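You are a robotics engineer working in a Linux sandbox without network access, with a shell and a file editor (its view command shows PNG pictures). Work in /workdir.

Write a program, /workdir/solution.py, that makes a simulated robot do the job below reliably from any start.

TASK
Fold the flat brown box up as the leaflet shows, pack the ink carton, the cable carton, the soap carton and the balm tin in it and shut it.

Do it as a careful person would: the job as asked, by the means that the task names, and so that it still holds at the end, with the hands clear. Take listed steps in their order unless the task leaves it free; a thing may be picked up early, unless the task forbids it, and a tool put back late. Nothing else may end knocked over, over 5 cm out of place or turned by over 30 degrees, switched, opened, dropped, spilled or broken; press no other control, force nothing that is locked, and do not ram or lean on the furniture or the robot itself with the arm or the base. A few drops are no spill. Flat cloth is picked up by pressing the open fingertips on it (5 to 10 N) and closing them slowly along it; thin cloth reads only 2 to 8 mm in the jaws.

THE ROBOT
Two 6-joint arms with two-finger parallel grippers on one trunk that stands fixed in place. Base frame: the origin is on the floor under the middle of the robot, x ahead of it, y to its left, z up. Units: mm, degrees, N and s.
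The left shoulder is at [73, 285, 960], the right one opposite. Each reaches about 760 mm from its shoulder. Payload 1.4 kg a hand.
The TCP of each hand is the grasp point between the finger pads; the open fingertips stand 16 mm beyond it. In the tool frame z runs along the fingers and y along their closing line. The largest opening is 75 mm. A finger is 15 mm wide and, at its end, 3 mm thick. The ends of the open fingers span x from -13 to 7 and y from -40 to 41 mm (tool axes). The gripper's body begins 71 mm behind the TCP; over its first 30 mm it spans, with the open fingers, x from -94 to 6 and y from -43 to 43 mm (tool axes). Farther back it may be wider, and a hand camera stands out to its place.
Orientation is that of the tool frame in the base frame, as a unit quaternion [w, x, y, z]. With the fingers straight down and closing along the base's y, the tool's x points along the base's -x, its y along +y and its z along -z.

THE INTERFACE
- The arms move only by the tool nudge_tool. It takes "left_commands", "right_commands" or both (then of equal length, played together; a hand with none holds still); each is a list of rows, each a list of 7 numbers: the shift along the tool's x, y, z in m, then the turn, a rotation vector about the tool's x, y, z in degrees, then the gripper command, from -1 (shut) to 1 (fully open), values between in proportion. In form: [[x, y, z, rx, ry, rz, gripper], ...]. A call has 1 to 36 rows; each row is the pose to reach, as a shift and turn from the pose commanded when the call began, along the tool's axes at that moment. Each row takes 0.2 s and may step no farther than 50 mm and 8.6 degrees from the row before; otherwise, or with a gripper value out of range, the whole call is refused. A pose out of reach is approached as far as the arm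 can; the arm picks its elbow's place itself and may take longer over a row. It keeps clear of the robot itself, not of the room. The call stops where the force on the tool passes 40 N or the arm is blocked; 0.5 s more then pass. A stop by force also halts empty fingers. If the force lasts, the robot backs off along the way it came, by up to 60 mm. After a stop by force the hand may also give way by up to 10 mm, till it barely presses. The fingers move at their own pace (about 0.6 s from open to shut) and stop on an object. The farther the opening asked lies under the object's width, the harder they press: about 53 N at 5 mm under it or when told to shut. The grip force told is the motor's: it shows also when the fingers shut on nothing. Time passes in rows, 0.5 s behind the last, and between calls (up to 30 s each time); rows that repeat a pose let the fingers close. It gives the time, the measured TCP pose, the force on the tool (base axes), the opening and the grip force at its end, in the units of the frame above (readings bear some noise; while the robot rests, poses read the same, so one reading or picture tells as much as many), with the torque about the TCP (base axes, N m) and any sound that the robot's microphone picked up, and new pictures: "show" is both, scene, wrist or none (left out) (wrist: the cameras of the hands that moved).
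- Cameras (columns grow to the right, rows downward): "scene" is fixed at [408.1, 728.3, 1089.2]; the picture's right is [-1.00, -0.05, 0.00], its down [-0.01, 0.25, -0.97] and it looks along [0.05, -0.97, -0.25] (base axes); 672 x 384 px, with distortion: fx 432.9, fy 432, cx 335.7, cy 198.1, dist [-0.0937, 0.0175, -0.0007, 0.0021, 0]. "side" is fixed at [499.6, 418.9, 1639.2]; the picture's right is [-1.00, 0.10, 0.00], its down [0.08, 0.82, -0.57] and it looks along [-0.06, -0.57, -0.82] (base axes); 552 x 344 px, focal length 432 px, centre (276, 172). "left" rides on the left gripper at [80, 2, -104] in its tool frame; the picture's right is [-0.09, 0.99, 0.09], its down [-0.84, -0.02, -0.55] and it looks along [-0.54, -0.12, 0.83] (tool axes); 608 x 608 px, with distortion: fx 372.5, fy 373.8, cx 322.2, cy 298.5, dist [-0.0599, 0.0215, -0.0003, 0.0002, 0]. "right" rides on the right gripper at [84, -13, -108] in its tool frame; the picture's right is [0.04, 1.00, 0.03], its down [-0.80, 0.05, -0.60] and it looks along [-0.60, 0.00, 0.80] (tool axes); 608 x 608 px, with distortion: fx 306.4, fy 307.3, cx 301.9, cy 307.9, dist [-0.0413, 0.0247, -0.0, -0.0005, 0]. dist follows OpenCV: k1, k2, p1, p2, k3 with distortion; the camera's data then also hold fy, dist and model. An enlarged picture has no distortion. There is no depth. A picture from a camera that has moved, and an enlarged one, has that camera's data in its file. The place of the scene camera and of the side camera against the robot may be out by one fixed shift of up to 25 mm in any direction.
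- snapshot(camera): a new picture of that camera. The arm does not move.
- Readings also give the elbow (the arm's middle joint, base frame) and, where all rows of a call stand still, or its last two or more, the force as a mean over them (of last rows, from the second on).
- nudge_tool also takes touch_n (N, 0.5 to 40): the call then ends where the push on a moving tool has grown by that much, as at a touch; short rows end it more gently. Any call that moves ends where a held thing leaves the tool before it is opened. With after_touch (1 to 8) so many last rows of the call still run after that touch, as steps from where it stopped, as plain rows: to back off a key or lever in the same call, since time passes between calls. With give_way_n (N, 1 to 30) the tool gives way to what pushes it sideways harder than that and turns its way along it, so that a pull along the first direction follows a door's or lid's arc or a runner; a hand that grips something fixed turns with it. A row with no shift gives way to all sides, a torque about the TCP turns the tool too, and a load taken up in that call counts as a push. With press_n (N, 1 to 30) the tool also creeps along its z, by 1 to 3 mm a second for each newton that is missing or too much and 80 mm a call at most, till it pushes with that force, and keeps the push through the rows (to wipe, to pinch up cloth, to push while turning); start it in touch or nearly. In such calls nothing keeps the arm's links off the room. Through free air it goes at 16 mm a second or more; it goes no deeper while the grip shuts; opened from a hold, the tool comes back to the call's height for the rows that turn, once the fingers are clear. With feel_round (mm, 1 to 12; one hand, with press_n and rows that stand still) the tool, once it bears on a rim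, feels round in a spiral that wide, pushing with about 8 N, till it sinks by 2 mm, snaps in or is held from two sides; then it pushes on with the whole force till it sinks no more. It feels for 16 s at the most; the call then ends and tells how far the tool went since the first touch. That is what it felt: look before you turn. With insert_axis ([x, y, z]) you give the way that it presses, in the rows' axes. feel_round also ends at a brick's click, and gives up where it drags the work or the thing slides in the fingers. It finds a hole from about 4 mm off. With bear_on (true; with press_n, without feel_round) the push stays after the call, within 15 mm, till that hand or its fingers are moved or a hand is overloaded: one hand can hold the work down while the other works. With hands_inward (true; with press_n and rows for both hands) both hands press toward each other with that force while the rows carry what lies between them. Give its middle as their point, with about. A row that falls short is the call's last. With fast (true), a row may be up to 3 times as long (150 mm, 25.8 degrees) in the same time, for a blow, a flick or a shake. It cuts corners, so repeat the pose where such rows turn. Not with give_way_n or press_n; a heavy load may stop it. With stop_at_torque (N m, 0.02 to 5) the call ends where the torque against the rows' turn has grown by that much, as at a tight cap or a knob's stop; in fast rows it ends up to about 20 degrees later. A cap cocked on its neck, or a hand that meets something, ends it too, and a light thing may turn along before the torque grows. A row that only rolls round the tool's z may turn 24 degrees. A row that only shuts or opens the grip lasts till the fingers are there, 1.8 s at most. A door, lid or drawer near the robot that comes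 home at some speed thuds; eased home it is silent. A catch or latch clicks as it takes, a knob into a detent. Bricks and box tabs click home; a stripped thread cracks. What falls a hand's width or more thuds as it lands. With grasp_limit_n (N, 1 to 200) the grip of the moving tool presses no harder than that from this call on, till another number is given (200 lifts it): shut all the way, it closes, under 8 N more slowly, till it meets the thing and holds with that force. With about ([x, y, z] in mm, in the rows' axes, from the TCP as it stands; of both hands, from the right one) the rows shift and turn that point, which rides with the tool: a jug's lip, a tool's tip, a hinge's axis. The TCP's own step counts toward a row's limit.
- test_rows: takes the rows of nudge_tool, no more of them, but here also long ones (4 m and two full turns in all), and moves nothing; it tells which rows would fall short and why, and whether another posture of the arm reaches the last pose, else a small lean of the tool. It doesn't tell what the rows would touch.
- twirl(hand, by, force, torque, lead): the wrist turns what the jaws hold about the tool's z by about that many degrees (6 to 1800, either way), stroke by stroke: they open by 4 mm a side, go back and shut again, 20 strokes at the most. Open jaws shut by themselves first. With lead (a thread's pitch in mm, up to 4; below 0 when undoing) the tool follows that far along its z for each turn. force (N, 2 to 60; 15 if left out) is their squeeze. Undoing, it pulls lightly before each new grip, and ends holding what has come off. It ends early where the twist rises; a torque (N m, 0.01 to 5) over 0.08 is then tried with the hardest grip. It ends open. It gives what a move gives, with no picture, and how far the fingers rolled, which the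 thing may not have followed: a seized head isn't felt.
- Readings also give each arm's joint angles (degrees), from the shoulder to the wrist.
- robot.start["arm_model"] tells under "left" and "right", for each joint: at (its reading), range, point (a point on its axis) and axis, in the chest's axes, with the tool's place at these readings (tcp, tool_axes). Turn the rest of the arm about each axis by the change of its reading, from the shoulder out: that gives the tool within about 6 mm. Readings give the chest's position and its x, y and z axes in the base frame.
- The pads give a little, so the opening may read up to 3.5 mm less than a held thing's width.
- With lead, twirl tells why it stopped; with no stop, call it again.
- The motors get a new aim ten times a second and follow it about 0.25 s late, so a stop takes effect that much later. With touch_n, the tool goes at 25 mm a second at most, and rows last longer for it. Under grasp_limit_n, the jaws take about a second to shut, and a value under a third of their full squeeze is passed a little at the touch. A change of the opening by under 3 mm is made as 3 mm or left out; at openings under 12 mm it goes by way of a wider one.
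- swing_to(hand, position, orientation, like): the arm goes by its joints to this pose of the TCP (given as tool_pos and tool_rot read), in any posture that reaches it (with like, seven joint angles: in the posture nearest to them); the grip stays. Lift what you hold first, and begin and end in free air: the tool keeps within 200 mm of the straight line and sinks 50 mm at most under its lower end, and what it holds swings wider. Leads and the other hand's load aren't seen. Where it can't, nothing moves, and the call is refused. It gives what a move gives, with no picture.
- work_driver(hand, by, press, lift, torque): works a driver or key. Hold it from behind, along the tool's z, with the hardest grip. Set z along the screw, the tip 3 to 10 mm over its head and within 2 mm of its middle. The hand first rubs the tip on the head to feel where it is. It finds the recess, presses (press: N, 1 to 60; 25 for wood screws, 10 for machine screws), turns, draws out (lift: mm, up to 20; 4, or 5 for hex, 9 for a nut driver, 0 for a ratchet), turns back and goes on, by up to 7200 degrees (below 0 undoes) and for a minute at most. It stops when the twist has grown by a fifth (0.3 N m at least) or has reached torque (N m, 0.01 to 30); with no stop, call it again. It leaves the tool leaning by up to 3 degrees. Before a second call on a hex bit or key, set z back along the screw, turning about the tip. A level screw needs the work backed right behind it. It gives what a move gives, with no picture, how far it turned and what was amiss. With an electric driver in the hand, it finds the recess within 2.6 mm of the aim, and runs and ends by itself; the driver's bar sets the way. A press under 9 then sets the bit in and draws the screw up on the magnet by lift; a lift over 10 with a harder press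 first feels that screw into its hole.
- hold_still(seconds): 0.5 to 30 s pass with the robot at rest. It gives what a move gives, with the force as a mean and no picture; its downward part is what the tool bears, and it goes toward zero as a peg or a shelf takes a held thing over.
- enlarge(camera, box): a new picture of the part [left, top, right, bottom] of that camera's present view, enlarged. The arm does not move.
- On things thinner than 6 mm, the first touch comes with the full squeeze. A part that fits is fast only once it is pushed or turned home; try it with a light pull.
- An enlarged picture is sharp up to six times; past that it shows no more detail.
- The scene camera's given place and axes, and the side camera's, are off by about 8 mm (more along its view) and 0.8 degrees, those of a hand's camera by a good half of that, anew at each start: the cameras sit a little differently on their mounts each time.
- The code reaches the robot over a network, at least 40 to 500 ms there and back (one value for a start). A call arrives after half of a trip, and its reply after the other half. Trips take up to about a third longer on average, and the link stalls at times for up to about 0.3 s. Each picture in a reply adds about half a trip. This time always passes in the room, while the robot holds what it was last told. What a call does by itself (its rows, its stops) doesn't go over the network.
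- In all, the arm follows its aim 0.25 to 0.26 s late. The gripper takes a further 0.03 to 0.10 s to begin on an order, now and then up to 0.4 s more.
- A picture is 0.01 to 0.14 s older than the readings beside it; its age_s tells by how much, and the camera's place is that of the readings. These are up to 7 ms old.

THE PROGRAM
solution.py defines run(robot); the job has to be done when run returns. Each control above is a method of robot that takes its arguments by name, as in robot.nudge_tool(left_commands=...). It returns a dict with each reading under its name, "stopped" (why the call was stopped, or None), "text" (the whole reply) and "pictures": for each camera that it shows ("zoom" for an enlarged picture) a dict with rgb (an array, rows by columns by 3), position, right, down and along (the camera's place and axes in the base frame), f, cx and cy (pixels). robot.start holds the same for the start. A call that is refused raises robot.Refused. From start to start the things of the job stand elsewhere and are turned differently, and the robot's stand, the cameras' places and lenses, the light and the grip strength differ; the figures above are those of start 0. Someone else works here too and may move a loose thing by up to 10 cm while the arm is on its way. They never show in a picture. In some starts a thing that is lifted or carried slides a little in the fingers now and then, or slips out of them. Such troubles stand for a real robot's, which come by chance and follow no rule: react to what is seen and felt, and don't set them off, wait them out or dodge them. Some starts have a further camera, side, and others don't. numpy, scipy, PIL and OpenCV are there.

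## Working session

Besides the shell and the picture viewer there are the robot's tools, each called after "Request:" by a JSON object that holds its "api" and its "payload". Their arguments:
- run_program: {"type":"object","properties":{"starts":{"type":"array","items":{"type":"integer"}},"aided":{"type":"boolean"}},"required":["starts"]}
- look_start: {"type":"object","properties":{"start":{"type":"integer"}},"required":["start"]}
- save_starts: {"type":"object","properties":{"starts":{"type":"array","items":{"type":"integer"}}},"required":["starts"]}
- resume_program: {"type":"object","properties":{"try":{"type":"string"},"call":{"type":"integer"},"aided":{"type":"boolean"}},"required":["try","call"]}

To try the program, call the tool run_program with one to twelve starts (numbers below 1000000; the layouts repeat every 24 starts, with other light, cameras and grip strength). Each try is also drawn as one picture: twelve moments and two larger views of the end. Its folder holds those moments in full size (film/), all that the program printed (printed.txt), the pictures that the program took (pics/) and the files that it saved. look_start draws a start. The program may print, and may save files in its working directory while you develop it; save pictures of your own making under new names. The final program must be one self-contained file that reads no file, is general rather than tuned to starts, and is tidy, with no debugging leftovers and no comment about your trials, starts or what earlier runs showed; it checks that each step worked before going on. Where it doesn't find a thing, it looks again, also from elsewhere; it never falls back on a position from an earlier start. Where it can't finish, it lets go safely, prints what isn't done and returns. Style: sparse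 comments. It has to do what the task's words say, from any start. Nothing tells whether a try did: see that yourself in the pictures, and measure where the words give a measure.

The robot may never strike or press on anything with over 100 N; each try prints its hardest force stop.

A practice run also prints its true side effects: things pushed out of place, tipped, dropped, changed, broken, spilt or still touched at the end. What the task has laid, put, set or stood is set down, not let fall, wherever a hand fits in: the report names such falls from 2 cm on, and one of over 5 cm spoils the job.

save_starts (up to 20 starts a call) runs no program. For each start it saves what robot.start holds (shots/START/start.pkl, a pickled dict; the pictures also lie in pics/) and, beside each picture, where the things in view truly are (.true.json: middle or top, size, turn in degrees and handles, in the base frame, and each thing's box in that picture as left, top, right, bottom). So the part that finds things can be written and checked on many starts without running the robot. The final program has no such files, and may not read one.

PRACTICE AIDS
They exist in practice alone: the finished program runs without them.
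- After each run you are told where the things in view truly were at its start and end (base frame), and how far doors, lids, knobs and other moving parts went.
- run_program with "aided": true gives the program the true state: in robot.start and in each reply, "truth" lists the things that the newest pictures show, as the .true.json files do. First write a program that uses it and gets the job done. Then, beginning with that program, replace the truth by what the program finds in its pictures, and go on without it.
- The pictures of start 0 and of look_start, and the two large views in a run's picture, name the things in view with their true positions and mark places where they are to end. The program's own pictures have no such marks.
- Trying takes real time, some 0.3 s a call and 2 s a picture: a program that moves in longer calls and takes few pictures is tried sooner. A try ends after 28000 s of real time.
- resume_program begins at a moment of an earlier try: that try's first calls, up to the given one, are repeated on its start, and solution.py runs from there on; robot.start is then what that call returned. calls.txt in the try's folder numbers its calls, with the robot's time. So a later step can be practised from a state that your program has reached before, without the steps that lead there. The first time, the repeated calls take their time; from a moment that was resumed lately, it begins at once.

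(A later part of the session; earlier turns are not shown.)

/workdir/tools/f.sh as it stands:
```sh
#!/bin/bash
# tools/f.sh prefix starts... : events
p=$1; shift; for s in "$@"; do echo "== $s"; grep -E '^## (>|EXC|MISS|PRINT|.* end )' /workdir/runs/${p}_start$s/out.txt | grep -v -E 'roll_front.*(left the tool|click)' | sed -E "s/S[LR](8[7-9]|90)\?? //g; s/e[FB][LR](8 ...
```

```bash
cd /workdir && N=4 C=150 tools/f.sh 077 73 74 75 76 77 78 80 82 83 86; wc src/*.py
```

```text
== 73
371 888s end | 365,-8,742,-89,0 F89? T88 I91? B88? L94? fl85? wL98 wR91
== 74
> 337 close_lid/fold_flap (left hand): left the tool
> 344 close_lid/lower_lid (left hand): left the tool
363 952s end | 380,-1,746,-87,0 F89 T88 I91? B88? L94? fl86? wL95 wR91
== 75
399 950s end | 362,22,740,-89,0 F89 T88 I91 B88? L94? fl86? wL99 wR90
== 76
387 1016s end | 360,-3,739,-89,0 F89 T90 I89? B88? L94? fl86? wL98 wR90
== 77
380 946s end | 374,1,746,-88,0 F89? T91 I88? B88? L94? fl86? wL98 wR90
== 78
387 941s end | 379,18,733,-89,0 F89 T89 I90? B88? L94? fl86? wL99 wR92
== 80
393 917s end | 375,-3,738,-86,0 F89? T88 I91? B88? L93? fl87? wL99 wR90
== 82
> 45 shift/carry (right hand): left the tool
410 979s end | 363,26,741,-88,0 F89 T89 I90 B89? L92? fl88? wL99 wR92
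== 83
373 953s end | 373,-3,746,-88,0 F89 T89 I90? B88? L94? fl86? wL96 wR90
== 86
393 998s end | 381,25,735,-87,0 F89? T90 I90? B89? L93 fl87? wL98 wR90
    70    170   1465 src/a_math.py
   256   1564  11775 src/b_arm.py
    75    287   4225 src/base0.py
   361   2223  17434 src/c_see.py
   189   1168   9308 src/c_table.py
     1     66    444 src/cal.py
   561   3678  30189 src/d_fold.py
   112    555   7589 src/dbg.py
    49    246   3512 src/dbg0.py
    21     29   1489 src/e1.py
    16     38    922 src/e2.py
    30     75   1712 src/e3.py
    31     84   1945 src/e4.py
    18     51    820 src/e5.py
    20     44   1219 src/e6.py
    24     53   1465 src/e7.py
     7     29    521 src/e8.py
    21     54   1396 src/e9.py
   403   2382  20631 src/e_pack.py
    38    103   2044 src/kin0.py
  2303  12899 120105 total
```

```bash
cd /workdir && ls src/[a-e]_*.py && cat src/a_math.py src/b_arm.py
```

```text
src/a_math.py
src/b_arm.py
src/c_see.py
src/c_table.py
src/d_fold.py
src/e_pack.py
"""Folds a flat mailer box, packs four small goods into it and shuts it."""
import contextlib
import functools
import itertools
import re

import cv2
import numpy as np
from scipy.ndimage import gaussian_filter1d, map_coordinates
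from scipy.optimize import least_squares
from scipy.spatial.transform import Rotation


class Failed(Exception):
    """A step did not work and cannot be put right."""


class Missed(Failed):
    """A step did not work, and can be tried again."""


# ---------------------------------------------------------------- geometry

X, Y, Z = np.eye(3)
norm = np.linalg.norm


def vec(*values):
    return np.array(values, float)


def unit(v):
    return np.asarray(v, float) / norm(v)


def sin(degrees):
    return np.sin(np.radians(degrees))


def cos(degrees):
    return np.cos(np.radians(degrees))


def atan(y, x):
    return np.degrees(np.arctan2(y, x))


def wrap(degrees, period=360):
    return (degrees + period / 2) % period - period / 2


def turn(rotation_vector):
    return cv2.Rodrigues(np.radians(np.asarray(rotation_vector, float)))[0]


def turn_vector(R):
    return np.degrees(Rotation.from_matrix(R).as_rotvec())


def aim(fingers, closing):
    """Tool axes with z along `fingers` and y as near to `closing` as can be."""
    z = unit(fingers)
    y = unit(closing - z * (z @ closing))
    return np.c_[np.cross(y, z), y, z]


def block(xs, ys, zs):
    return np.array(list(itertools.product(xs, ys, zs)), float)


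# ---------------------------------------------------------------- arms

LOW = vec(-148, -88, 2, -88, 2, -118)
HIGH = vec(173, 118, 175, 88, 178, 118)
STIFFNESS = vec(320, 340, 340, 10, 10, 10)
STICTION = vec(0.08, 0.33, 0.2, 0.7, 0.45, 0.6)
PLAY = vec(0.14, 0.06, 0, 0, 0.04, 0.07)
TCP = vec(44, 0, 166.3)
TIP = vec(0, 0, 16)
OPEN = 75.0
PLATFORM_X, PLATFORM_Z = 160, 845


def links(side, q):
    """Origin and axes of each link; the last is the TCP's."""
    p, R = vec(60, -300 * side, 960), turn(Z * side * q[0])
    out = [(p, R)]
    for shift, angle in (((20, 0, 0), q[1]), ((0, 0, 264), q[2]), ((-60, 0, 245), q[3])):
        p, R = p + R @ shift, R @ turn(Y * angle)
        out.append((p, R))
    p, R = p + R[:, 2] * 74, R @ turn(X * side * (q[4] - 90))
    out.append((p, R))
    R = R @ turn(Z * side * q[5])
    return out + [(p + R @ TCP, R)]


def solve(side, p, R):
    """Joint angles for a TCP pose, or None where it is too far."""
    wrist = p - R @ TCP - (60, -300 * side, 960)
    heading = atan(wrist[1], wrist[0])
    M = turn(-Z * heading) @ R
    lean = np.degrees(np.arcsin(np.clip(-M[1, 2], -1, 1)))
    pitch = atan(M[0, 2], M[2, 2]) % 360
    r, z = norm(wrist[:2]) - 20 - 74 * sin(pitch), wrist[2] - 74 * cos(pitch)
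    fore = np.hypot(245, 60)
    c = (r * r + z * z - 264 ** 2 - fore ** 2) / (2 * 264 * fore)
    if abs(c) > 1:
        return None
    bend = np.degrees(np.arccos(c))
    shoulder = atan(r, z) - atan(fore * sin(bend), 264 + fore * cos(bend))
    elbow = bend + atan(60, 245)
    return vec(side * heading, shoulder, elbow, pitch - shoulder - elbow, 90 + side * lean,
               side * atan(M[1, 0], M[1, 1]))


def tip_jacobian(side, q):
    frames = links(side, q)
    tip = frames[5][0] + frames[5][1] @ TIP
    axes = [R[:, k] * s for (_, R), k, s in zip(frames, (2, 1, 1, 1, 0, 2), (side, 1, 1, 1, side, side))]
    points = [p for p, _ in frames[:5]] + [frames[4][0]]
    return np.cross(axes, tip - np.array(points)).T / 1000


class Pose:
    """Where the fingertips are to be, how wide open, and the force they are to push with."""

    def __init__(self, p, R, gap=0.0, push=(0, 0, 0)):
        self.p, self.R, self.gap, self.push = vec(*p), R, gap, vec(*push)

    def but(self, shift=0, **changes):
        return Pose(**{**vars(self), "p": self.p + shift, **changes})

    def towards(self, other, t):
        return Pose(self.p + (other.p - self.p) * t, self.R @ turn(turn_vector(self.R.T @ other.R) * t),
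                    self.gap + (other.gap - self.gap) * t, self.push + (other.push - self.push) * t)


def hand_parts(pose):
    """Fingers, body, motor and camera as convex sets of points."""
    g = pose.gap / 2
    finger = np.vstack([block((-6, 6), (g, g + 2.5), [0]), block((-50, 6), (g, g + 16), [-47]),
                        block((-95, 6), (g, g + 24), (-68, -78))])
    wide = max(42, g + 24)
    parts = [finger, finger * (1, -1, 1), block((-95, 6), (-wide, wide), (-78, -102)),
             block((-76, -12), (-32, 32), (-102, -215)), block((-12, 102), (-22, 22), (-115, -150))]
    return [pose.p + part @ pose.R.T for part in parts]


HAND = np.vstack(hand_parts(Pose(TIP, np.eye(3), 50)) + [block((-76, -12), (-32, 32), (-130, -160, -190))])


class Arm:
    def __init__(self, name, side):
        self.name, self.side = name, side
        self.offsets, self.base, self.mount = np.zeros(6), np.zeros(3), np.zeros(6)
        self.lead, self.slack = np.zeros(6), np.zeros(6)
        self.gains = np.ones(3)
        self.q = self.goal = self.commanded = None
        self.adrift = False

    def read(self, reply):
        w, x, y, z = reply[self.name + "_tool_rot"]
        self.reading = vec(*reply[self.name + "_tool_pos"]), Rotation.from_quat([x, y, z, w]).as_matrix()
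        q = np.delete(reply[self.name + "_joint angles"], 2)
        finer = solve(self.side, *self.reading)
        if finer is not None and abs(finer - q).max() < 1:
            q = finer
        if self.q is not None:
            self.slack = np.clip(self.slack + self.q - q, -PLAY, PLAY)
        self.q = q
        self.gap, self.squeeze = reply[self.name + "_finger_gap"], reply[self.name + "_finger_force"]

    def pose_at(self, q, gap=0.0):
        p, R = links(self.side, q + self.offsets)[5]
        return Pose(p + R @ TIP + self.base, R, gap)

    @property
    def now(self):
        return self.pose_at(self.q + self.slack, self.gap)

    @property
    def astray(self):
        return self.now.p - self.goal.p

    @property
    def load(self):
        """The force that the fingertips exert, from how far the joints trail their command."""
        lag = solve(self.side, *self.commanded) - self.q - self.lead
        give = np.degrees(tip_jacobian(self.side, self.q) / STIFFNESS)
        return np.linalg.lstsq((give / (STICTION + 0.1)).T, lag / (STICTION + 0.1), rcond=None)[0]

    def joints(self, pose):
        q = solve(self.side, pose.p - pose.R @ TIP - self.base, pose.R)
        return None if q is None else q - self.offsets

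    def margin(self, pose):
        """Room left to the nearest joint limit, to a stretched elbow and to the robot's platform."""
        q = self.joints(pose)
        if q is None:
            return -99
        p, R = links(self.side, q)[5]
        x, _, z = (p + HAND @ R.T).T
        return min((q - LOW).min(), (HIGH - q).min(), (q[2] - 22) / 2, np.maximum(x - PLATFORM_X, z - PLATFORM_Z).min())

    def between(self, a, b, t):
        """The pose at which each joint has turned that part of its way from a to b."""
        first, last = self.joints(a), self.joints(b)
        if first is None or last is None:
            raise Missed(f"the {self.name} hand cannot reach {np.round(b.p)}")
        return self.pose_at(first + t * (last - first), a.towards(b, t).gap)

    def stretch(self, pose, rise=0):
        """`pose`, with the fingers pointed away from the shoulder as far as it takes to get there."""
        across = unit(np.cross(pose.p - (60, -300 * self.side, 0), Z))
        tilted = [pose.but(R=turn(across * pitch) @ pose.R) for pitch in range(0, 56, 5)]
        return max(tilted, key=lambda p: min(6, self.margin(p), self.margin(p.but(rise * Z))))

    def command_for(self, pose, before):
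        """The TCP pose to ask for, so that the soft joints end at `pose` with its push."""
        q = self.joints(pose)
        self.lead = np.clip(self.lead + 1.5 * (q - self.joints(before)), -STICTION, STICTION)
        load = np.degrees(tip_jacobian(self.side, q).T @ pose.push / STIFFNESS)
        return links(self.side, np.clip(q + self.lead + load, LOW + 0.7, HIGH - 0.7))[5]

    def rows(self, poses):
        p0, R0 = self.commanded
        out = []
        for pose in poses:
            last, step = Pose(*self.commanded), Pose(*self.command_for(pose, self.goal))
            step = last.towards(step, 1 / max(1, norm(step.p - last.p) / 48, norm(turn_vector(last.R.T @ step.R)) / 8))
            self.commanded = p, R = step.p, step.R
            self.goal = pose
            grip = np.clip(pose.gap / OPEN * 2 - 1, -1, 1)
            out.append([float(v) for v in (*R0.T @ (p - p0) / 1000, *turn_vector(R0.T @ R), grip)])
        return out

    def resync(self, reading):
        self.commanded = reading
        self.goal = self.pose_at(self.q, self.goal.gap if self.goal else self.gap)
        self.lead = np.zeros(6)


class Body:
    """Both arms, moved through fingertip poses."""

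    def __init__(self, robot):
        self.robot, self.clicks = robot, 0
        self.arms = self.left, self.right = Arm("left", -1), Arm("right", 1)
        self.take(robot.start)
        for arm in self.arms:
            arm.resync(arm.reading)

    def take(self, reply):
        self.reply = reply
        self.clicks += reply["text"].count("click")
        for arm in self.arms:
            arm.read(reply)

    def move(self, paths, speed=150, ease=True, rest=0, carrying=False, **options):
        """Takes each arm through its poses in step."""
        paths = {arm: [path] if isinstance(path, Pose) else list(path) for arm, path in paths.items()}
        legs = max(map(len, paths.values()))
        paths = {arm: [arm.goal] + path + path[-1:] * (legs - len(path)) for arm, path in paths.items()}
        lengths = [max(self.row_count(path[i], path[i + 1], speed) for path in paths.values()) for i in range(legs)]
        marks = np.r_[0, np.cumsum(lengths)]
        tail = [t for t in (0.9, 0.35, 0.08) if ease and t < marks[-1] - 0.2] + [0]
        ticks = np.linspace(0, marks[-1] - tail[0], int(np.ceil(marks[-1] - tail[0])) + 1)[1:]
        ticks = np.interp(np.r_[ticks, marks[-1] - vec(*tail[1:], *[0] * rest)], marks, range(legs + 1))
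        rows = {}
        for arm, path in paths.items():
            rows[arm] = [path[i].towards(path[i + 1], t - i) for t in ticks for i in [min(int(t), legs - 1)]]
            if min(map(arm.margin, rows[arm])) < min(0.5, arm.margin(arm.goal) - 1):
                raise Missed(f"the {arm.name} hand cannot reach {np.round(min(rows[arm], key=arm.margin).p)}")
        self.play(rows, carrying, options)

    def play(self, rows, carrying, options):
        """Sends the rows. Card that gives way in the jaws stops a call, which slackens both arms; then both go on."""
        stops, goals = 0, {arm: arm.goal for arm in self.arms}
        while any(rows.values()):
            still = {arm: arm.reading for arm in self.arms if all(norm(pose.p - arm.goal.p) < 1 for pose in rows.get(arm, []))}
            self.take(self.robot.nudge_tool(**{arm.name + "_commands": arm.rows(rows[arm][:36]) for arm in rows}, **options))
            stop = self.reply["stopped"] or "".join(re.findall(r"\w+ hand out of reach", self.reply["text"]))
            if not stop:
                rows = {arm: poses[36:] for arm, poses in rows.items()}
                continue
            done, count, stops = int(re.search(r"\d+|$", stop)[0] or 1) - 1, max(map(len, rows.values())), stops + 1
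            for arm in self.arms if self.reply["stopped"] else rows:
                arm.resync(still.get(arm, arm.reading))
                arm.adrift = True
            rows = {arm: rows.get(arm, [goals[arm]] * count)[done:] for arm in self.arms}
            if carrying or stops > 4 or "left the tool" not in stop:
                raise Missed(stop)

    def anchor(self, arm):
        """After a stop the commanded pose is only roughly known; a swing in free air makes it exact again."""
        if arm.adrift:
            p, R = arm.commanded
            x, y, z, w = Rotation.from_matrix(R).as_quat().tolist()
            with contextlib.suppress(self.robot.Refused):
                self.take(self.robot.swing_to(hand=arm.name, position=p.tolist(), orientation=[w, x, y, z],
                                              like=np.insert(arm.q, 2, 0).tolist()))
                arm.adrift = False

    @staticmethod
    def row_count(a, b, speed):
        swing = norm(turn_vector(a.R.T @ b.R)) / min(6.5, 2 + speed / 20) + norm(b.push - a.push) / 3
        return max(norm(b.p - a.p) / (0.2 * speed), swing, abs(b.gap - a.gap) / min(25, 0.4 * speed), 1e-3)

    def travel(self, goals, **options):
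        """Goes to each goal by turning the joints evenly."""
        for arm in goals:
            self.anchor(arm)
        self.move({arm: [arm.between(arm.goal, goal, t / 8) for t in range(1, 9)] for arm, goal in goals.items()}, 200, **options)

    def other(self, arm):
        return self.arms[arm.side < 0]

    def look(self, *arms):
        return [View(self.robot.snapshot(camera=arm.name)["pictures"][arm.name], arm, self.other(arm)) for arm in arms]

    def grip(self, arm, force):
        arm.goal = arm.goal.but(gap=0.0)
        self.move({arm: arm.goal}, grasp_limit_n=force)
        return arm.gap
```

```bash
cd /workdir && cat src/c_see.py src/c_table.py
```

```text
# ---------------------------------------------------------------- the box
# Its frame: origin under the middle of the base, x along the front wall to the right, y towards the lid.

def mirrored(*half):
    return [*half, *[(-x, y) for x, y in half[::-1]]]


def make_panels():
    """Name: parent, a point on the crease, the way in which the panel leaves it, outline."""
    panels = {
        "base": (None, (0, 0), Y, mirrored((96.5, -66.5), (96.5, 66.7))),
        "front": ("base", (0, -66.5), -Y, mirrored((97.3, -116.5), (97.3, -72), (96, -66.5))),
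        "top": ("front", (0, -116.5), -Y, mirrored((93.2, -123.3), (93.5, -116.5))),
        "inner": ("top", (0, -123.3), -Y, mirrored((36.5, -170.9), (39, -174), (68.5, -174), (71, -170.9),
                                                   (90.7, -170.9), (93.2, -123.3))),
        "back": ("base", (0, 66.7), Y, mirrored((96.4, 66.7), (96.4, 116.8))),
        "lid": ("back", (0, 116.8), Y, mirrored((93, 116.8), (93, 240))),
        "flap": ("lid", (0, 240), Y, mirrored((88, 240), (76.2, 281.5))),
    }
    for s in (-1, 1):
        def outline(points, end=1):
            return [(s * x, end * y) for x, y in points][::s * end]

        panels["side", s] = ("base", (96.5 * s, 0), s * X,
                             outline([(96.5, -63.3), (146.5, -63.3), (146.5, 63.3), (96.5, 63.3)]))
        panels["wing", s] = ("lid", (92 * s, 0), s * X, outline(
            [(92, 123.3), (104, 128), (117, 140), (128, 157), (134.5, 170), (134.5, 218), (92, 234.6)]))
        for end in (-1, 1):
            panels["ear", s, end] = (("side", s), (0, 63.3 * end), end * Y, outline(
                [(99.6, 63.3), (144.5, 63.3), (144.5, 102.4), (134.5, 122.4), (99.6, 122.4)], end))
    return panels


def dotted(outline, step=3):
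    """Points along an outline, and the outward direction at each."""
    points, outward = [], []
    for p, q in zip(outline, outline[1:] + outline[:1]):
        p, q = vec(*p, 0), vec(*q, 0)
        count = int(norm(q - p) / step) + 1
        points += [p + (q - p) * (k + 0.5) / count for k in range(count)]
        outward += [np.cross(unit(q - p), Z)] * count
    return np.array(points), np.array(outward)


CARD = 3.0
CENTRE = vec(0, 45, 0)
PANELS = make_panels()
NAMES = list(PANELS)
SLOTS = [[(x, -57), (x + 36.5, -57), (x + 36.5, -61.7), (x, -61.7)] for x in (35, -71.5)]
LOOPS = [dotted(outline) for outline in [PANELS["base"][3], *SLOTS, *[PANELS[name][3] for name in NAMES[1:]]]]
EDGE, OUTWARD = (np.vstack(part) for part in zip(*LOOPS))
LOOP = np.repeat(range(len(LOOPS)), [len(points) for points, _ in LOOPS])
OWNER = np.maximum(LOOP - len(SLOTS), 0)


class Box:
    """State: x, y, z, two tilts, yaw, and the angle of each crease."""

    def __init__(self, state):
        self.state = np.r_[state, np.zeros(5 + len(NAMES) - len(state))]

    def __getitem__(self, name):
        return self.state[5 + NAMES.index(name)]

    def __setitem__(self, name, angle):
        self.state[5 + NAMES.index(name)] = angle

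    @property
    def p(self):
        return self.state[:3]

    @property
    def R(self):
        return turn((*self.state[3:5], 0)) @ turn(Z * self.state[5])

    def at(self, p, R, gap=0.0, push=(0, 0, 0), point=(0, 0, 0)):
        """The pose that brings `point` (tool axes, from between the fingertips) to p in the box's frame."""
        return Pose(self.p + self.R @ (vec(*p) - R @ point), self.R @ R, gap, self.R @ push)

    def on_lid(self, p, R, gap=0.0, push=(0, 0, 0), point=(0, 0, 0)):
        """As `at`, but from the lid's crease, in axes that are the box's while the lid is upright."""
        tip = turn(X * (self["back"] + self["lid"] - 90))
        return self.at(self.spot("lid", 0, 116.8) + tip @ p, tip @ R, gap, tip @ push, point)

    def towards(self, other, t):
        """Part of the way to another place, turning about the blank's centre of weight."""
        box = Box(self.state)
        box.state[5] += t * wrap(other.state[5] - self.state[5])
        box.state[:3] = (1 - t) * (self.p + self.R @ CENTRE) + t * (other.p + other.R @ CENTRE) - box.R @ CENTRE
        return box

    def folded(self, **angles):
        box = Box(self.state)
        for name, angle in angles.items():
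            box[name] = angle
        return box

    def tipped(self, angle):
        """Tipped forward over the foot of the front wall."""
        box = Box(self.state)
        box.state[3:5] = angle * self.R[:2, 0]
        box.state[:3] += (self.R - box.R) @ (0, -68, 0)
        return box

    def frames(self):
        frames = {"base": (self.R, self.p)}
        for name, angle in zip(NAMES[1:], self.state[6:]):
            parent, crease, way, _ = PANELS[name]
            (R, p), crease = frames[parent], vec(*crease, CARD / 2)
            folded = R @ turn((way[1] * angle, -way[0] * angle, 0))
            frames[name] = folded, p + (R - folded) @ crease
        return frames

    def spot(self, name, x, y, z=CARD / 2):
        """Where a point of the flat blank has got to, in the box's frame."""
        R, p = self.frames()[name]
        return self.R.T @ (p + R @ (x, y, z) - self.p)

    def outlines(self):
        return [np.pad(PANELS[name][3], ((0, 0), (0, 1))) @ R.T + p for name, (R, p) in self.frames().items()]

    def place(self, points, owners):
        R, p = map(np.array, zip(*self.frames().values()))
        return np.einsum("nij,nj->ni", R[owners], points) + p[owners]


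# ---------------------------------------------------------------- cameras

def arm_parts(arm):
    frames = links(arm.side, arm.q + arm.offsets)
    joints = [p + arm.base for p, _ in frames[1:5]] + [frames[4][0] + arm.base - 55 * frames[3][1][:, 0]]
    cube = block(*[(-36, 36)] * 3)
    return hand_parts(arm.now) + [np.vstack([a + cube, b + cube]) for a, b in zip(joints, joints[1:])]


class View:
    """A picture from a hand's camera."""

    def __init__(self, picture, arm, other):
        self.arm, self.q, self.raw = arm, arm.q + arm.slack, picture["rgb"]
        self.focal = vec(picture["f"], picture.get("fy", picture["f"]))
        self.centre, self.dist = vec(picture["cx"], picture["cy"]), picture.get("dist", np.zeros(5))
        p, R = arm.reading
        self.seat = R.T @ (picture["position"] - p) - TIP, R.T @ np.c_[picture["right"], picture["down"], picture["along"]]
        self.locate()
        self.hidden = np.zeros(self.raw.shape[:2], np.uint8)
        for part in hand_parts(arm.now)[:4] + arm_parts(other):
            if self.faces(part).any():
                hull = cv2.convexHull(self.project(part).astype(np.int32))
                margin = 5 * self.focal[0] / norm(part - self.p, axis=1).mean() + 3
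                cv2.fillConvexPoly(self.hidden, hull, 1)
                cv2.polylines(self.hidden, [hull], True, 1, int(2 * margin))

    def locate(self):
        hand = self.arm.pose_at(self.q)
        self.p = hand.p + hand.R @ (self.seat[0] + self.arm.mount[:3])
        self.R = hand.R @ turn(self.arm.mount[3:]) @ self.seat[1]

    def faces(self, points):
        rays = points - self.p
        return rays @ self.R[:, 2] > 0.5 * norm(rays, axis=-1)

    def project(self, points):
        local = (points - self.p) @ self.R
        xy = local[..., :2] / np.maximum(local[..., 2:], 0.3 * norm(local, axis=-1, keepdims=True))
        r2 = np.minimum((xy ** 2).sum(-1, keepdims=True), 3)
        k1, k2, p1, p2, _ = self.dist
        skew = vec(p2, p1)
        return self.centre + self.focal * (xy * (1 + k1 * r2 + k2 * r2 ** 2 + 2 * (xy @ skew)[..., None]) + r2 * skew)

    def sees(self, points):
        return self.faces(points) & (sample(1 - self.hidden, self.project(points)) > 0)

    def colours(self):
        """The picture, balanced so that the table is grey."""
        return cv2.GaussianBlur(self.raw.astype(np.float32), (0, 0), 0.8) * self.arm.gains.astype(np.float32)

    def votes(self):
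        return (2.0 * is_card(self.colours()) - 1) * (1 - self.hidden)


def sample(image, pixels):
    found = cv2.remap(image, pixels.astype(np.float32).reshape(len(pixels), -1, 2), None, cv2.INTER_LINEAR)
    return found.reshape(pixels.shape[:-1] + image.shape[2:])


def grid(xs, ys, z, step):
    x, y = np.meshgrid(np.arange(*xs, step), np.arange(*ys, step))
    return np.stack([x, y, np.full(x.shape, z)], -1).astype(float)


def is_card(colours):
    r, g, b = np.moveaxis(np.log(colours + 3), -1, 0)
    return (r - b > 0.33) & (r - b < 1.2) & (g - b > 0.33 * (r - b)) & (g - b < 0.8 * (r - b))


def balance(arm, views, z):
    table = grid((300, 680), (-240, 420), z, 4)
    pixels = np.vstack([sample(cv2.blur(view.raw, (3, 3)), view.project(table))[view.sees(table)] for view in views]) + 1.0
    warmth = np.log(pixels[:, 0] / pixels[:, 2])
    pixels = pixels[warmth < np.percentile(warmth, 15) + 0.25]
    arm.gains = 128 / np.median(pixels[pixels.sum(1) > np.median(pixels.sum(1))], axis=0)


def find_edges(view, feature, points, outward, along, radius, least=2.0):
    """Looks across projected edges for the place where `feature` ends; gives pixels, normals and which were found."""
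    pixels = view.project(points)
    normals = (view.project(points + along) - pixels) @ [[0, -1], [1, 0]]
    normals /= norm(normals, axis=1, keepdims=True) + 1e-9
    normals *= np.sign(((view.project(points + outward) - pixels) * normals).sum(1, keepdims=True))
    steps = np.arange(-radius - 4, radius + 4.5)
    lines = pixels[:, None] + steps[:, None] * normals[:, None]
    values = sample(feature, lines)
    fall = -gaussian_filter1d(values, 1.0, axis=1, order=1)
    usable = gaussian_filter1d(sample(1.0 - view.hidden, lines), 1.5, axis=1, mode="constant") > 0.98
    usable &= np.roll(values, -2, 1) < 0.6 * np.roll(values, 3, 1)
    best = (fall * usable * np.exp(-0.35 * (steps / radius) ** 2)).argmax(1).clip(1, len(steps) - 2)
    before, peak, after = (fall[range(len(best)), best + k] for k in (-1, 0, 1))
    shift = steps[best] + np.clip((before - after) / (2 * (before - 2 * peak + after) - 1e-6), -1, 1)
    return pixels + shift[:, None] * normals, normals, (peak > least) & usable[range(len(best)), best]


def silhouette(view, box):
    """Edge points on the faces turned to the camera, and the numbers of those that stand against the background."""
    points, outward, up = (box.place(EDGE + shift, OWNER) for shift in (0, OUTWARD, Z))
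    local = EDGE + np.outer(((view.p - points) * (up - points)).sum(1) > 0, CARD * Z)
    outward, points = outward - points, box.place(local, OWNER)
    pixels, covered = view.project(points), np.zeros_like(view.hidden)
    for k in range(len(LOOPS)):
        cv2.fillPoly(covered, [(pixels[LOOP == k] * 8).astype(np.int32)], int(not 0 < k <= len(SLOTS)), shift=3)
    away = view.project(points + outward) - pixels
    beyond = pixels + 2.5 * away / (norm(away, axis=1, keepdims=True) + 1e-9)
    return local, np.flatnonzero(view.sees(points) & (sample(covered, beyond) == 0)), covered


def descend(errors, state, prior, spread, scale):
    """Robust Gauss-Newton steps on the entries that have a spread; gives the state and its information."""
    free = np.flatnonzero(spread)
    state = state.copy()
    for _ in range(2):
        now = errors(state)
        slopes = np.array([errors(state + 0.05 * step) - now for step in np.eye(len(state))[free]]).T / 0.05
        change = np.zeros(len(free))
        for _ in range(6):
            weights = 1 / (scale ** 2 + (now + slopes @ change) ** 2) / 4
            information = slopes.T * weights @ slopes + np.diag(spread[free] ** -2.0)
            change = -np.linalg.solve(information, slopes.T @ (weights * now) + (state - prior)[free] / spread[free] ** 2)
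        state[free] += change
    return state, information


def fit_box(views, box, spread, radii=(20, 10, 5, 3)):
    """The box near `box` whose outline matches the pictures, with how much of each panel's outline was found."""
    features = [view.colours() @ np.float32([1, 0, -1]) for view in views]
    fitted = Box(box.state)
    for radius in radii:
        matches, shown = [], np.zeros(len(NAMES))
        for view, feature in zip(views, features):
            local, chosen, _ = silhouette(view, fitted)
            if len(chosen):
                local, owners, out = local[chosen], OWNER[chosen], OUTWARD[chosen]
                points, outward, along = (fitted.place(local + shift, owners) for shift in (0, out, np.cross(Z, out)))
                pixels, normals, found = find_edges(view, feature, points, outward - points, along - points, radius)
                matches.append((view, local[found], owners[found], pixels[found], normals[found]))
                shown += np.bincount(owners, minlength=len(NAMES))

        def errors(state):
            return np.concatenate([[]] + [((view.project(Box(state).place(local, owners)) - pixels) * normals).sum(1)
                                          for view, local, owners, pixels, normals in matches])

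        fitted.state, fitted.information = descend(errors, fitted.state, box.state, spread.state, max(radius / 5, 0.7))
    owners = np.concatenate([[]] + [match[2] for match in matches]).astype(int)
    fitted.shown = shown
    fitted.found = np.bincount(owners[abs(errors(fitted.state)) < 1 + len(views) / 2], minlength=len(NAMES))
    fitted.support = fitted.found.sum() / (shown.sum() + 10)
    return fitted


def guess_box(views, box, yaws):
    """For each yaw, the place where the box covers most that is brown; the best first."""
    step, half, z = 4, 90, box.p[2]
    table = grid((-240, 1040), (-760, 760), z, step)
    seen = [view.sees(table) for view in views]
    votes = [sample(view.votes, view.project(table)) * mask / (sum(seen) + 0.5) for view, mask in zip(views, seen)]
    layers = list(zip(views, votes)) if box.state[6:].any() else [(views[0], sum(votes))]
    guesses = []
    for yaw in yaws:
        guess, scores = Box((*box.p, 0, 0, yaw, *box.state[6:])), 0
        for view, layer in layers:
            shape = np.zeros((2 * half + 1, 2 * half + 1), np.float32)
            for outline in guess.outlines():
                shadow = view.p + (outline - view.p) * (view.p[2] - z) / np.maximum(view.p[2] - outline[:, 2:], 20)
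                cv2.fillPoly(shape, [np.round((shadow - box.p)[:, :2] / step + half).astype(np.int32)], 1)
            scores = scores + cv2.matchTemplate(np.float32(layer), shape, cv2.TM_CCORR)
        _, score, _, (column, row) = cv2.minMaxLoc(scores)
        guess.state[:3] = table[row + half, column + half]
        guesses.append((score, guess))
    return [guess for _, guess in sorted(guesses, key=lambda option: -option[0])]


def overlap(views, box):
    """The brown pixels that the box would cover, less the others."""
    total = 0
    for view in views:
        covered = np.zeros_like(view.hidden)
        for outline in box.outlines():
            cv2.fillPoly(covered, [view.project(outline).astype(np.int32)], 1)
        total += view.votes[covered > 0].sum()
    return total


def scan_crease(views, box, name):
    """The box with that crease at the angle which explains the pictures best."""
    options = [Box(box.state) for _ in range(34)]
    for option, angle in zip(options, range(-4, 132, 4)):
        option[name] = angle
    return max(options, key=lambda option: overlap(views, option) - 4 * abs(option[name] - box[name]))


def sight_blank(views, box, radii):
    """Where each picture by itself puts the flat blank, for those that show it well."""
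    fits = [(view, fit_box([view], box, Box((25, 25, 15, 3, 3, 5)), radii)) for view in views]
    return [(view, fit) for view, fit in fits if fit.support > 0.55 and fit.found.sum() > 60]


def calibrate(arms, rounds):
    """Finds the joint, base and camera offsets with which all sightings of each round agree; gives the last box."""
    spread = np.tile(vec(0.7, 0.7, 0.7, 3, 3, 3, 10, 10, 5, 4, 4, 4, 0.4, 0.4, 0.4), 2)
    wobble = np.diag(vec(0.6, 0.6, 0.6, 0.15, 0.15, 0.15) ** 2)
    start = np.concatenate([np.r_[arm.offsets, arm.base, arm.mount] for arm in arms] + [[rounds[0][0].z]] +
                           [sightings[0].flat for sightings in rounds])

    def errors(x):
        for arm, values in zip(arms, x[:30].reshape(2, 15)):
            arm.offsets, arm.base, arm.mount = values[:6], values[6:9], values[9:]
        out = [x[:30] / spread]
        for sightings, (px, py, yaw) in zip(rounds, x[31:].reshape(-1, 3)):
            for seen in sightings:
                view = seen.view
                view.locate()
                twist = np.degrees(cv2.Rodrigues(view.R @ seen.R @ turn(-Z * yaw))[0].ravel())
                out.append(seen.weight @ np.r_[view.p + view.R @ seen.p - (px, py, x[30]), twist])
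        return np.concatenate(out)

    for seen in itertools.chain(*rounds):
        seen.weight = np.linalg.inv(np.linalg.cholesky(seen.covariance + wobble))
    x = least_squares(errors, start, loss="soft_l1", max_nfev=15).x
    x = least_squares(errors, x, loss="cauchy", f_scale=2.5, max_nfev=15).x
    errors(x)
    return Box((x[-3], x[-2], x[30], 0, 0, x[-1]))


class Sighting:
    """The blank's pose in the axes of the camera that saw it."""

    def __init__(self, view, fit):
        self.view, self.p, self.R = view, view.R.T @ (fit.p - view.p), view.R.T @ fit.R
        self.z, self.flat, self.covariance = fit.p[2], fit.state[[0, 1, 5]], np.linalg.inv(fit.information)


# ---------------------------------------------------------------- the table and the goods

GOODS = {"ink carton": (48, 70), "cable carton": (42, 88.5), "soap carton": (46, 66), "balm tin": (51, 51)}
WHITE = "cable carton"
GOOD_HEIGHT = 18
CELL = 2


def disc(diameter):
    return cv2.getStructuringElement(cv2.MORPH_ELLIPSE, (int(diameter / CELL) | 1,) * 2)


def opened(image, size):
    return cv2.morphologyEx(image, cv2.MORPH_OPEN, disc(size))


def closed(image, size):
    return cv2.morphologyEx(image, cv2.MORPH_CLOSE, disc(size))


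def matched(image, shape):
    return cv2.filter2D(image, -1, np.float32(shape), borderType=cv2.BORDER_CONSTANT)


def looks_like(name, colours):
    r, g, b = np.moveaxis(np.log(colours + 6), -1, 0)
    if name == "ink carton":
        mask = (b - r > 0.3) & (b > g)
    elif name == "soap carton":
        mask = (r - g > 0.17) & (r - g < 0.85) & (b - g > -0.15 * (r - g)) & (b < r)
    elif name == "balm tin":
        mask = (g - r > 0.07) & (g - b > 0.1)
    else:
        mask = (g - opened(closed(g, 10), 58) > 0.22) & (abs(r - b) < 0.2) & (abs(r - g) < 0.15)
    mask = opened(closed(np.uint8(mask), 12), 18) if name == WHITE else closed(np.uint8(mask), 12)
    for loop in cv2.findContours(mask, cv2.RETR_EXTERNAL, cv2.CHAIN_APPROX_SIMPLE)[0]:
        if max(cv2.boundingRect(loop)[2:]) * CELL < 140:
            cv2.fillConvexPoly(mask, cv2.convexHull(loop), 1)
    return opened(mask, 10)


class Good:
    """p is the middle of its underside; yaw is the direction of its width."""

    def __init__(self, name, p, yaw, scale=1.0, score=1.0):
        self.name, self.p, self.yaw, self.scale, self.score = name, vec(*p), yaw, scale, score
        self.width, self.length = scale * vec(*GOODS[name])
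        self.round, self.checked = self.width == self.length, False

    def outline(self):
        ring = np.arange(0, 360, 15)
        shape = np.c_[cos(ring), sin(ring), 0 * ring] if self.round else block((-1, 1), (-1, 1), [0])[[0, 1, 3, 2]]
        return self.p + shape * (self.width / 2, self.length / 2, 0) @ turn(Z * self.yaw).T

    def depth(self, p):
        return cv2.pointPolygonTest(np.float32(self.outline()[:, :2]), tuple(p[:2]), True)

    def turned(self, other):
        return 0 if self.round else wrap(other.yaw - self.yaw, 180)


class Plan:
    """The pictures laid out on a level plane, in cells."""

    def __init__(self, views, z, xs=(100, 800), ys=(-560, 620)):
        self.points = grid(xs, ys, z, CELL)
        self.views = views
        self.seen = [view.sees(self.points) for view in views]
        self.colours = [sample(view.colours(), view.project(self.points)) for view in views]

    def cells(self, points):
        return np.round((points - self.points[0, 0])[..., :2] / CELL).astype(np.int32)

    def index(self, points):
        columns, rows = self.cells(points).T
        return rows.clip(0, self.points.shape[0] - 1), columns.clip(0, self.points.shape[1] - 1)

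    def fill(self, *outlines):
        mask = np.zeros(self.points.shape[:2], np.uint8)
        for outline in outlines:
            cv2.fillPoly(mask, [self.cells(outline)], 1)
        return mask

    def vote(self, layers):
        """The mean over the pictures, in which steep views count more."""
        weights = [seen * ((view.p - self.points)[..., 2] / norm(view.p - self.points, axis=-1)) ** 4
                   for view, seen in zip(self.views, self.seen)]
        return (sum(w * layer for w, layer in zip(weights, layers)) / (sum(weights) + 0.01)).astype(np.float32)

    def slopes(self):
        """The way in which the pictures get whiter at each cell; of full length at a sharp edge."""
        layers = []
        for colours, seen in zip(self.colours, self.seen):
            slope = np.array(np.gradient(cv2.GaussianBlur(closed(np.log(colours.min(-1) + 6), 14), (0, 0), 0.7))[::-1])
            size = norm(slope, axis=0)
            layers.append(slope * size / (size ** 2 + 0.03 ** 2) * cv2.erode(np.uint8(seen), disc(6)))
        return np.dstack(self.vote(layers))

    def find(self, name, table):
        """The good whose top lies in this plane, or None. The white one is told by its edges as well as its colour."""
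        masks = [looks_like(name, colours) for colours in self.colours]
        votes, half, guesses = self.vote(masks), 32, []
        slopes = self.slopes() if name == WHITE else None
        for yaw in range(0, 180, 6):
            inside = self.fill(Good(name, self.points[half, half], yaw, 0.97).outline())[:2 * half + 1, :2 * half + 1]
            band = cv2.dilate(inside, disc(30)) - cv2.dilate(inside, disc(10))
            scores = matched(votes, inside / inside.sum() - 1.5 * band / band.sum())
            if name == WHITE:
                rim = np.gradient(np.float32(inside))[::-1]
                scores = 0.3 * scores + 0.7 * sum(matched(slopes[..., k], rim[k]) for k in (0, 1)) / norm(rim, axis=0).sum()
            _, score, _, (column, row) = cv2.minMaxLoc(scores * (table.inset(self.points) > -15))
            guesses.append((score, *self.points[row, column], yaw))
        score, x, y, z, yaw = max(guesses)
        if score < 0.4:
            return None
        guess = Good(name, (x, y, z), yaw)
        x, y, yaw, scale = self.fit_rim(guess, slopes) if name == WHITE else self.fit_hull(guess, masks)
        return Good(name, (x, y, z - GOOD_HEIGHT), yaw, scale, score)

    def fit_rim(self, guess, slopes):
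        points, outward = dotted([tuple(p[:2]) for p in Good(guess.name, (0, 0, 0), 0).outline()[::-1]])
        slopes = cv2.GaussianBlur(slopes, (0, 0), 0.8)

        def errors(state):
            R = turn(Z * state[2])
            cells = ((state[3] * points @ R.T - self.points[0, 0])[:, :2] + state[:2]) / CELL
            found = [map_coordinates(slopes[..., k], cells.T[::-1], order=1) for k in (0, 1)]
            return np.r_[1 + (found * (R @ outward.T)[:2]).sum(0), (state[3] - 1) * 10]

        return least_squares(errors, (*guess.p[:2], guess.yaw, 1), x_scale=(1, 1, 2, 0.03), max_nfev=30).x

    def fit_hull(self, guess, masks):
        ring, z = np.arange(0, 360, 15), guess.p[2]
        ways, reaches = np.c_[cos(ring), sin(ring), 0 * ring].T, []
        inside = self.fill(guess.outline())
        for view, mask, seen in zip(self.views, masks, self.seen):
            if seen[inside > 0].all() and mask[inside > 0].mean() > 0.6:
                reaches.append((view.p, (self.points[mask * cv2.dilate(inside, disc(50)) > 0] @ ways).max(0) + CELL / 2))

        def errors(state):
            top, out = Good(guess.name, (*state[:2], z), state[2], state[3]).outline(), [[(state[3] - 1) * 30]]
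            for eye, reach in reaches:
                foot = eye + (top - eye) * (eye[2] - z) / (eye[2] - z + GOOD_HEIGHT)
                out.append(((np.vstack([top, foot]) @ ways).max(0) - reach) * unit(eye - guess.p)[2] ** 2)
            return np.concatenate(out)

        fits = [least_squares(errors, (*guess.p[:2], guess.yaw + a, 1), loss="cauchy", x_scale=(1, 1, 2, 0.03)) for a in (0, 60, 120)]
        return min(fits, key=lambda fit: fit.cost).x


class Table(Plan):
    """Its near and right edge, and where things stand on it."""

    def __init__(self, views, box):
        super().__init__(views, box.p[2])
        things, slopes = [], []
        for colours, seen in zip(self.colours, self.seen):
            logs = np.log(colours + 6)
            level = cv2.GaussianBlur(logs[..., 1], (0, 0), 1)
            dark = cv2.morphologyEx(opened(level, 58), cv2.MORPH_CLOSE, np.ones((71, 71))) - level > 0.45
            things.append((np.ptp(logs, axis=-1) > 0.25) | dark | (level - opened(level, 30) > 0.25))
            slopes.append(np.clip(np.gradient(level), -0.05, 0.05) * cv2.erode(np.uint8(seen & ~is_card(colours)), disc(14)))
        self.taken = np.uint8(self.vote(things) > 0.5)
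        self.edges = [self.edge(self.vote([slope[k] for slope in slopes]), heading, box.p) for k, heading in ((1, 0), (0, 90))]

    def edge(self, rise, heading, inside):
        """Inward normal and offset of the first sharp line beyond which the pictures are darker."""
        lines = []
        for angle in np.arange(heading - 15, heading + 15, 0.5):
            normal = vec(cos(angle), sin(angle), 0)
            beyond = np.int32((inside - self.points) @ normal / CELL)
            near = (beyond > 0) & (beyond < 250) & (abs((self.points - inside) @ np.cross(Z, normal)) < 330)
            sums = np.bincount(beyond[near], rise[near], 250)
            lines += [(sums[k] - max(sums[k - 6], 0), k, angle) for k in range(50, 250)]
        strong = [line for least in [0.55 * max(lines)[0]] for line in lines if line[0] >= least]
        first = min(k for _, k, _ in strong)
        _, k, angle = max(line for line in strong if line[1] < first + 8)
        normal = vec(cos(angle), sin(angle), 0)
        return normal, inside @ normal - CELL * k

    def inset(self, points):
        return np.minimum(*[points @ normal - offset for normal, offset in self.edges])

    def forget(self, outlines):
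        """Leaves only the things that are no part of the job."""
        self.taken = opened(self.taken * (1 - cv2.dilate(self.fill(*outlines), disc(50))) * (self.inset(self.points) > 25), 12)
        self.views = self.seen = self.colours = []
```

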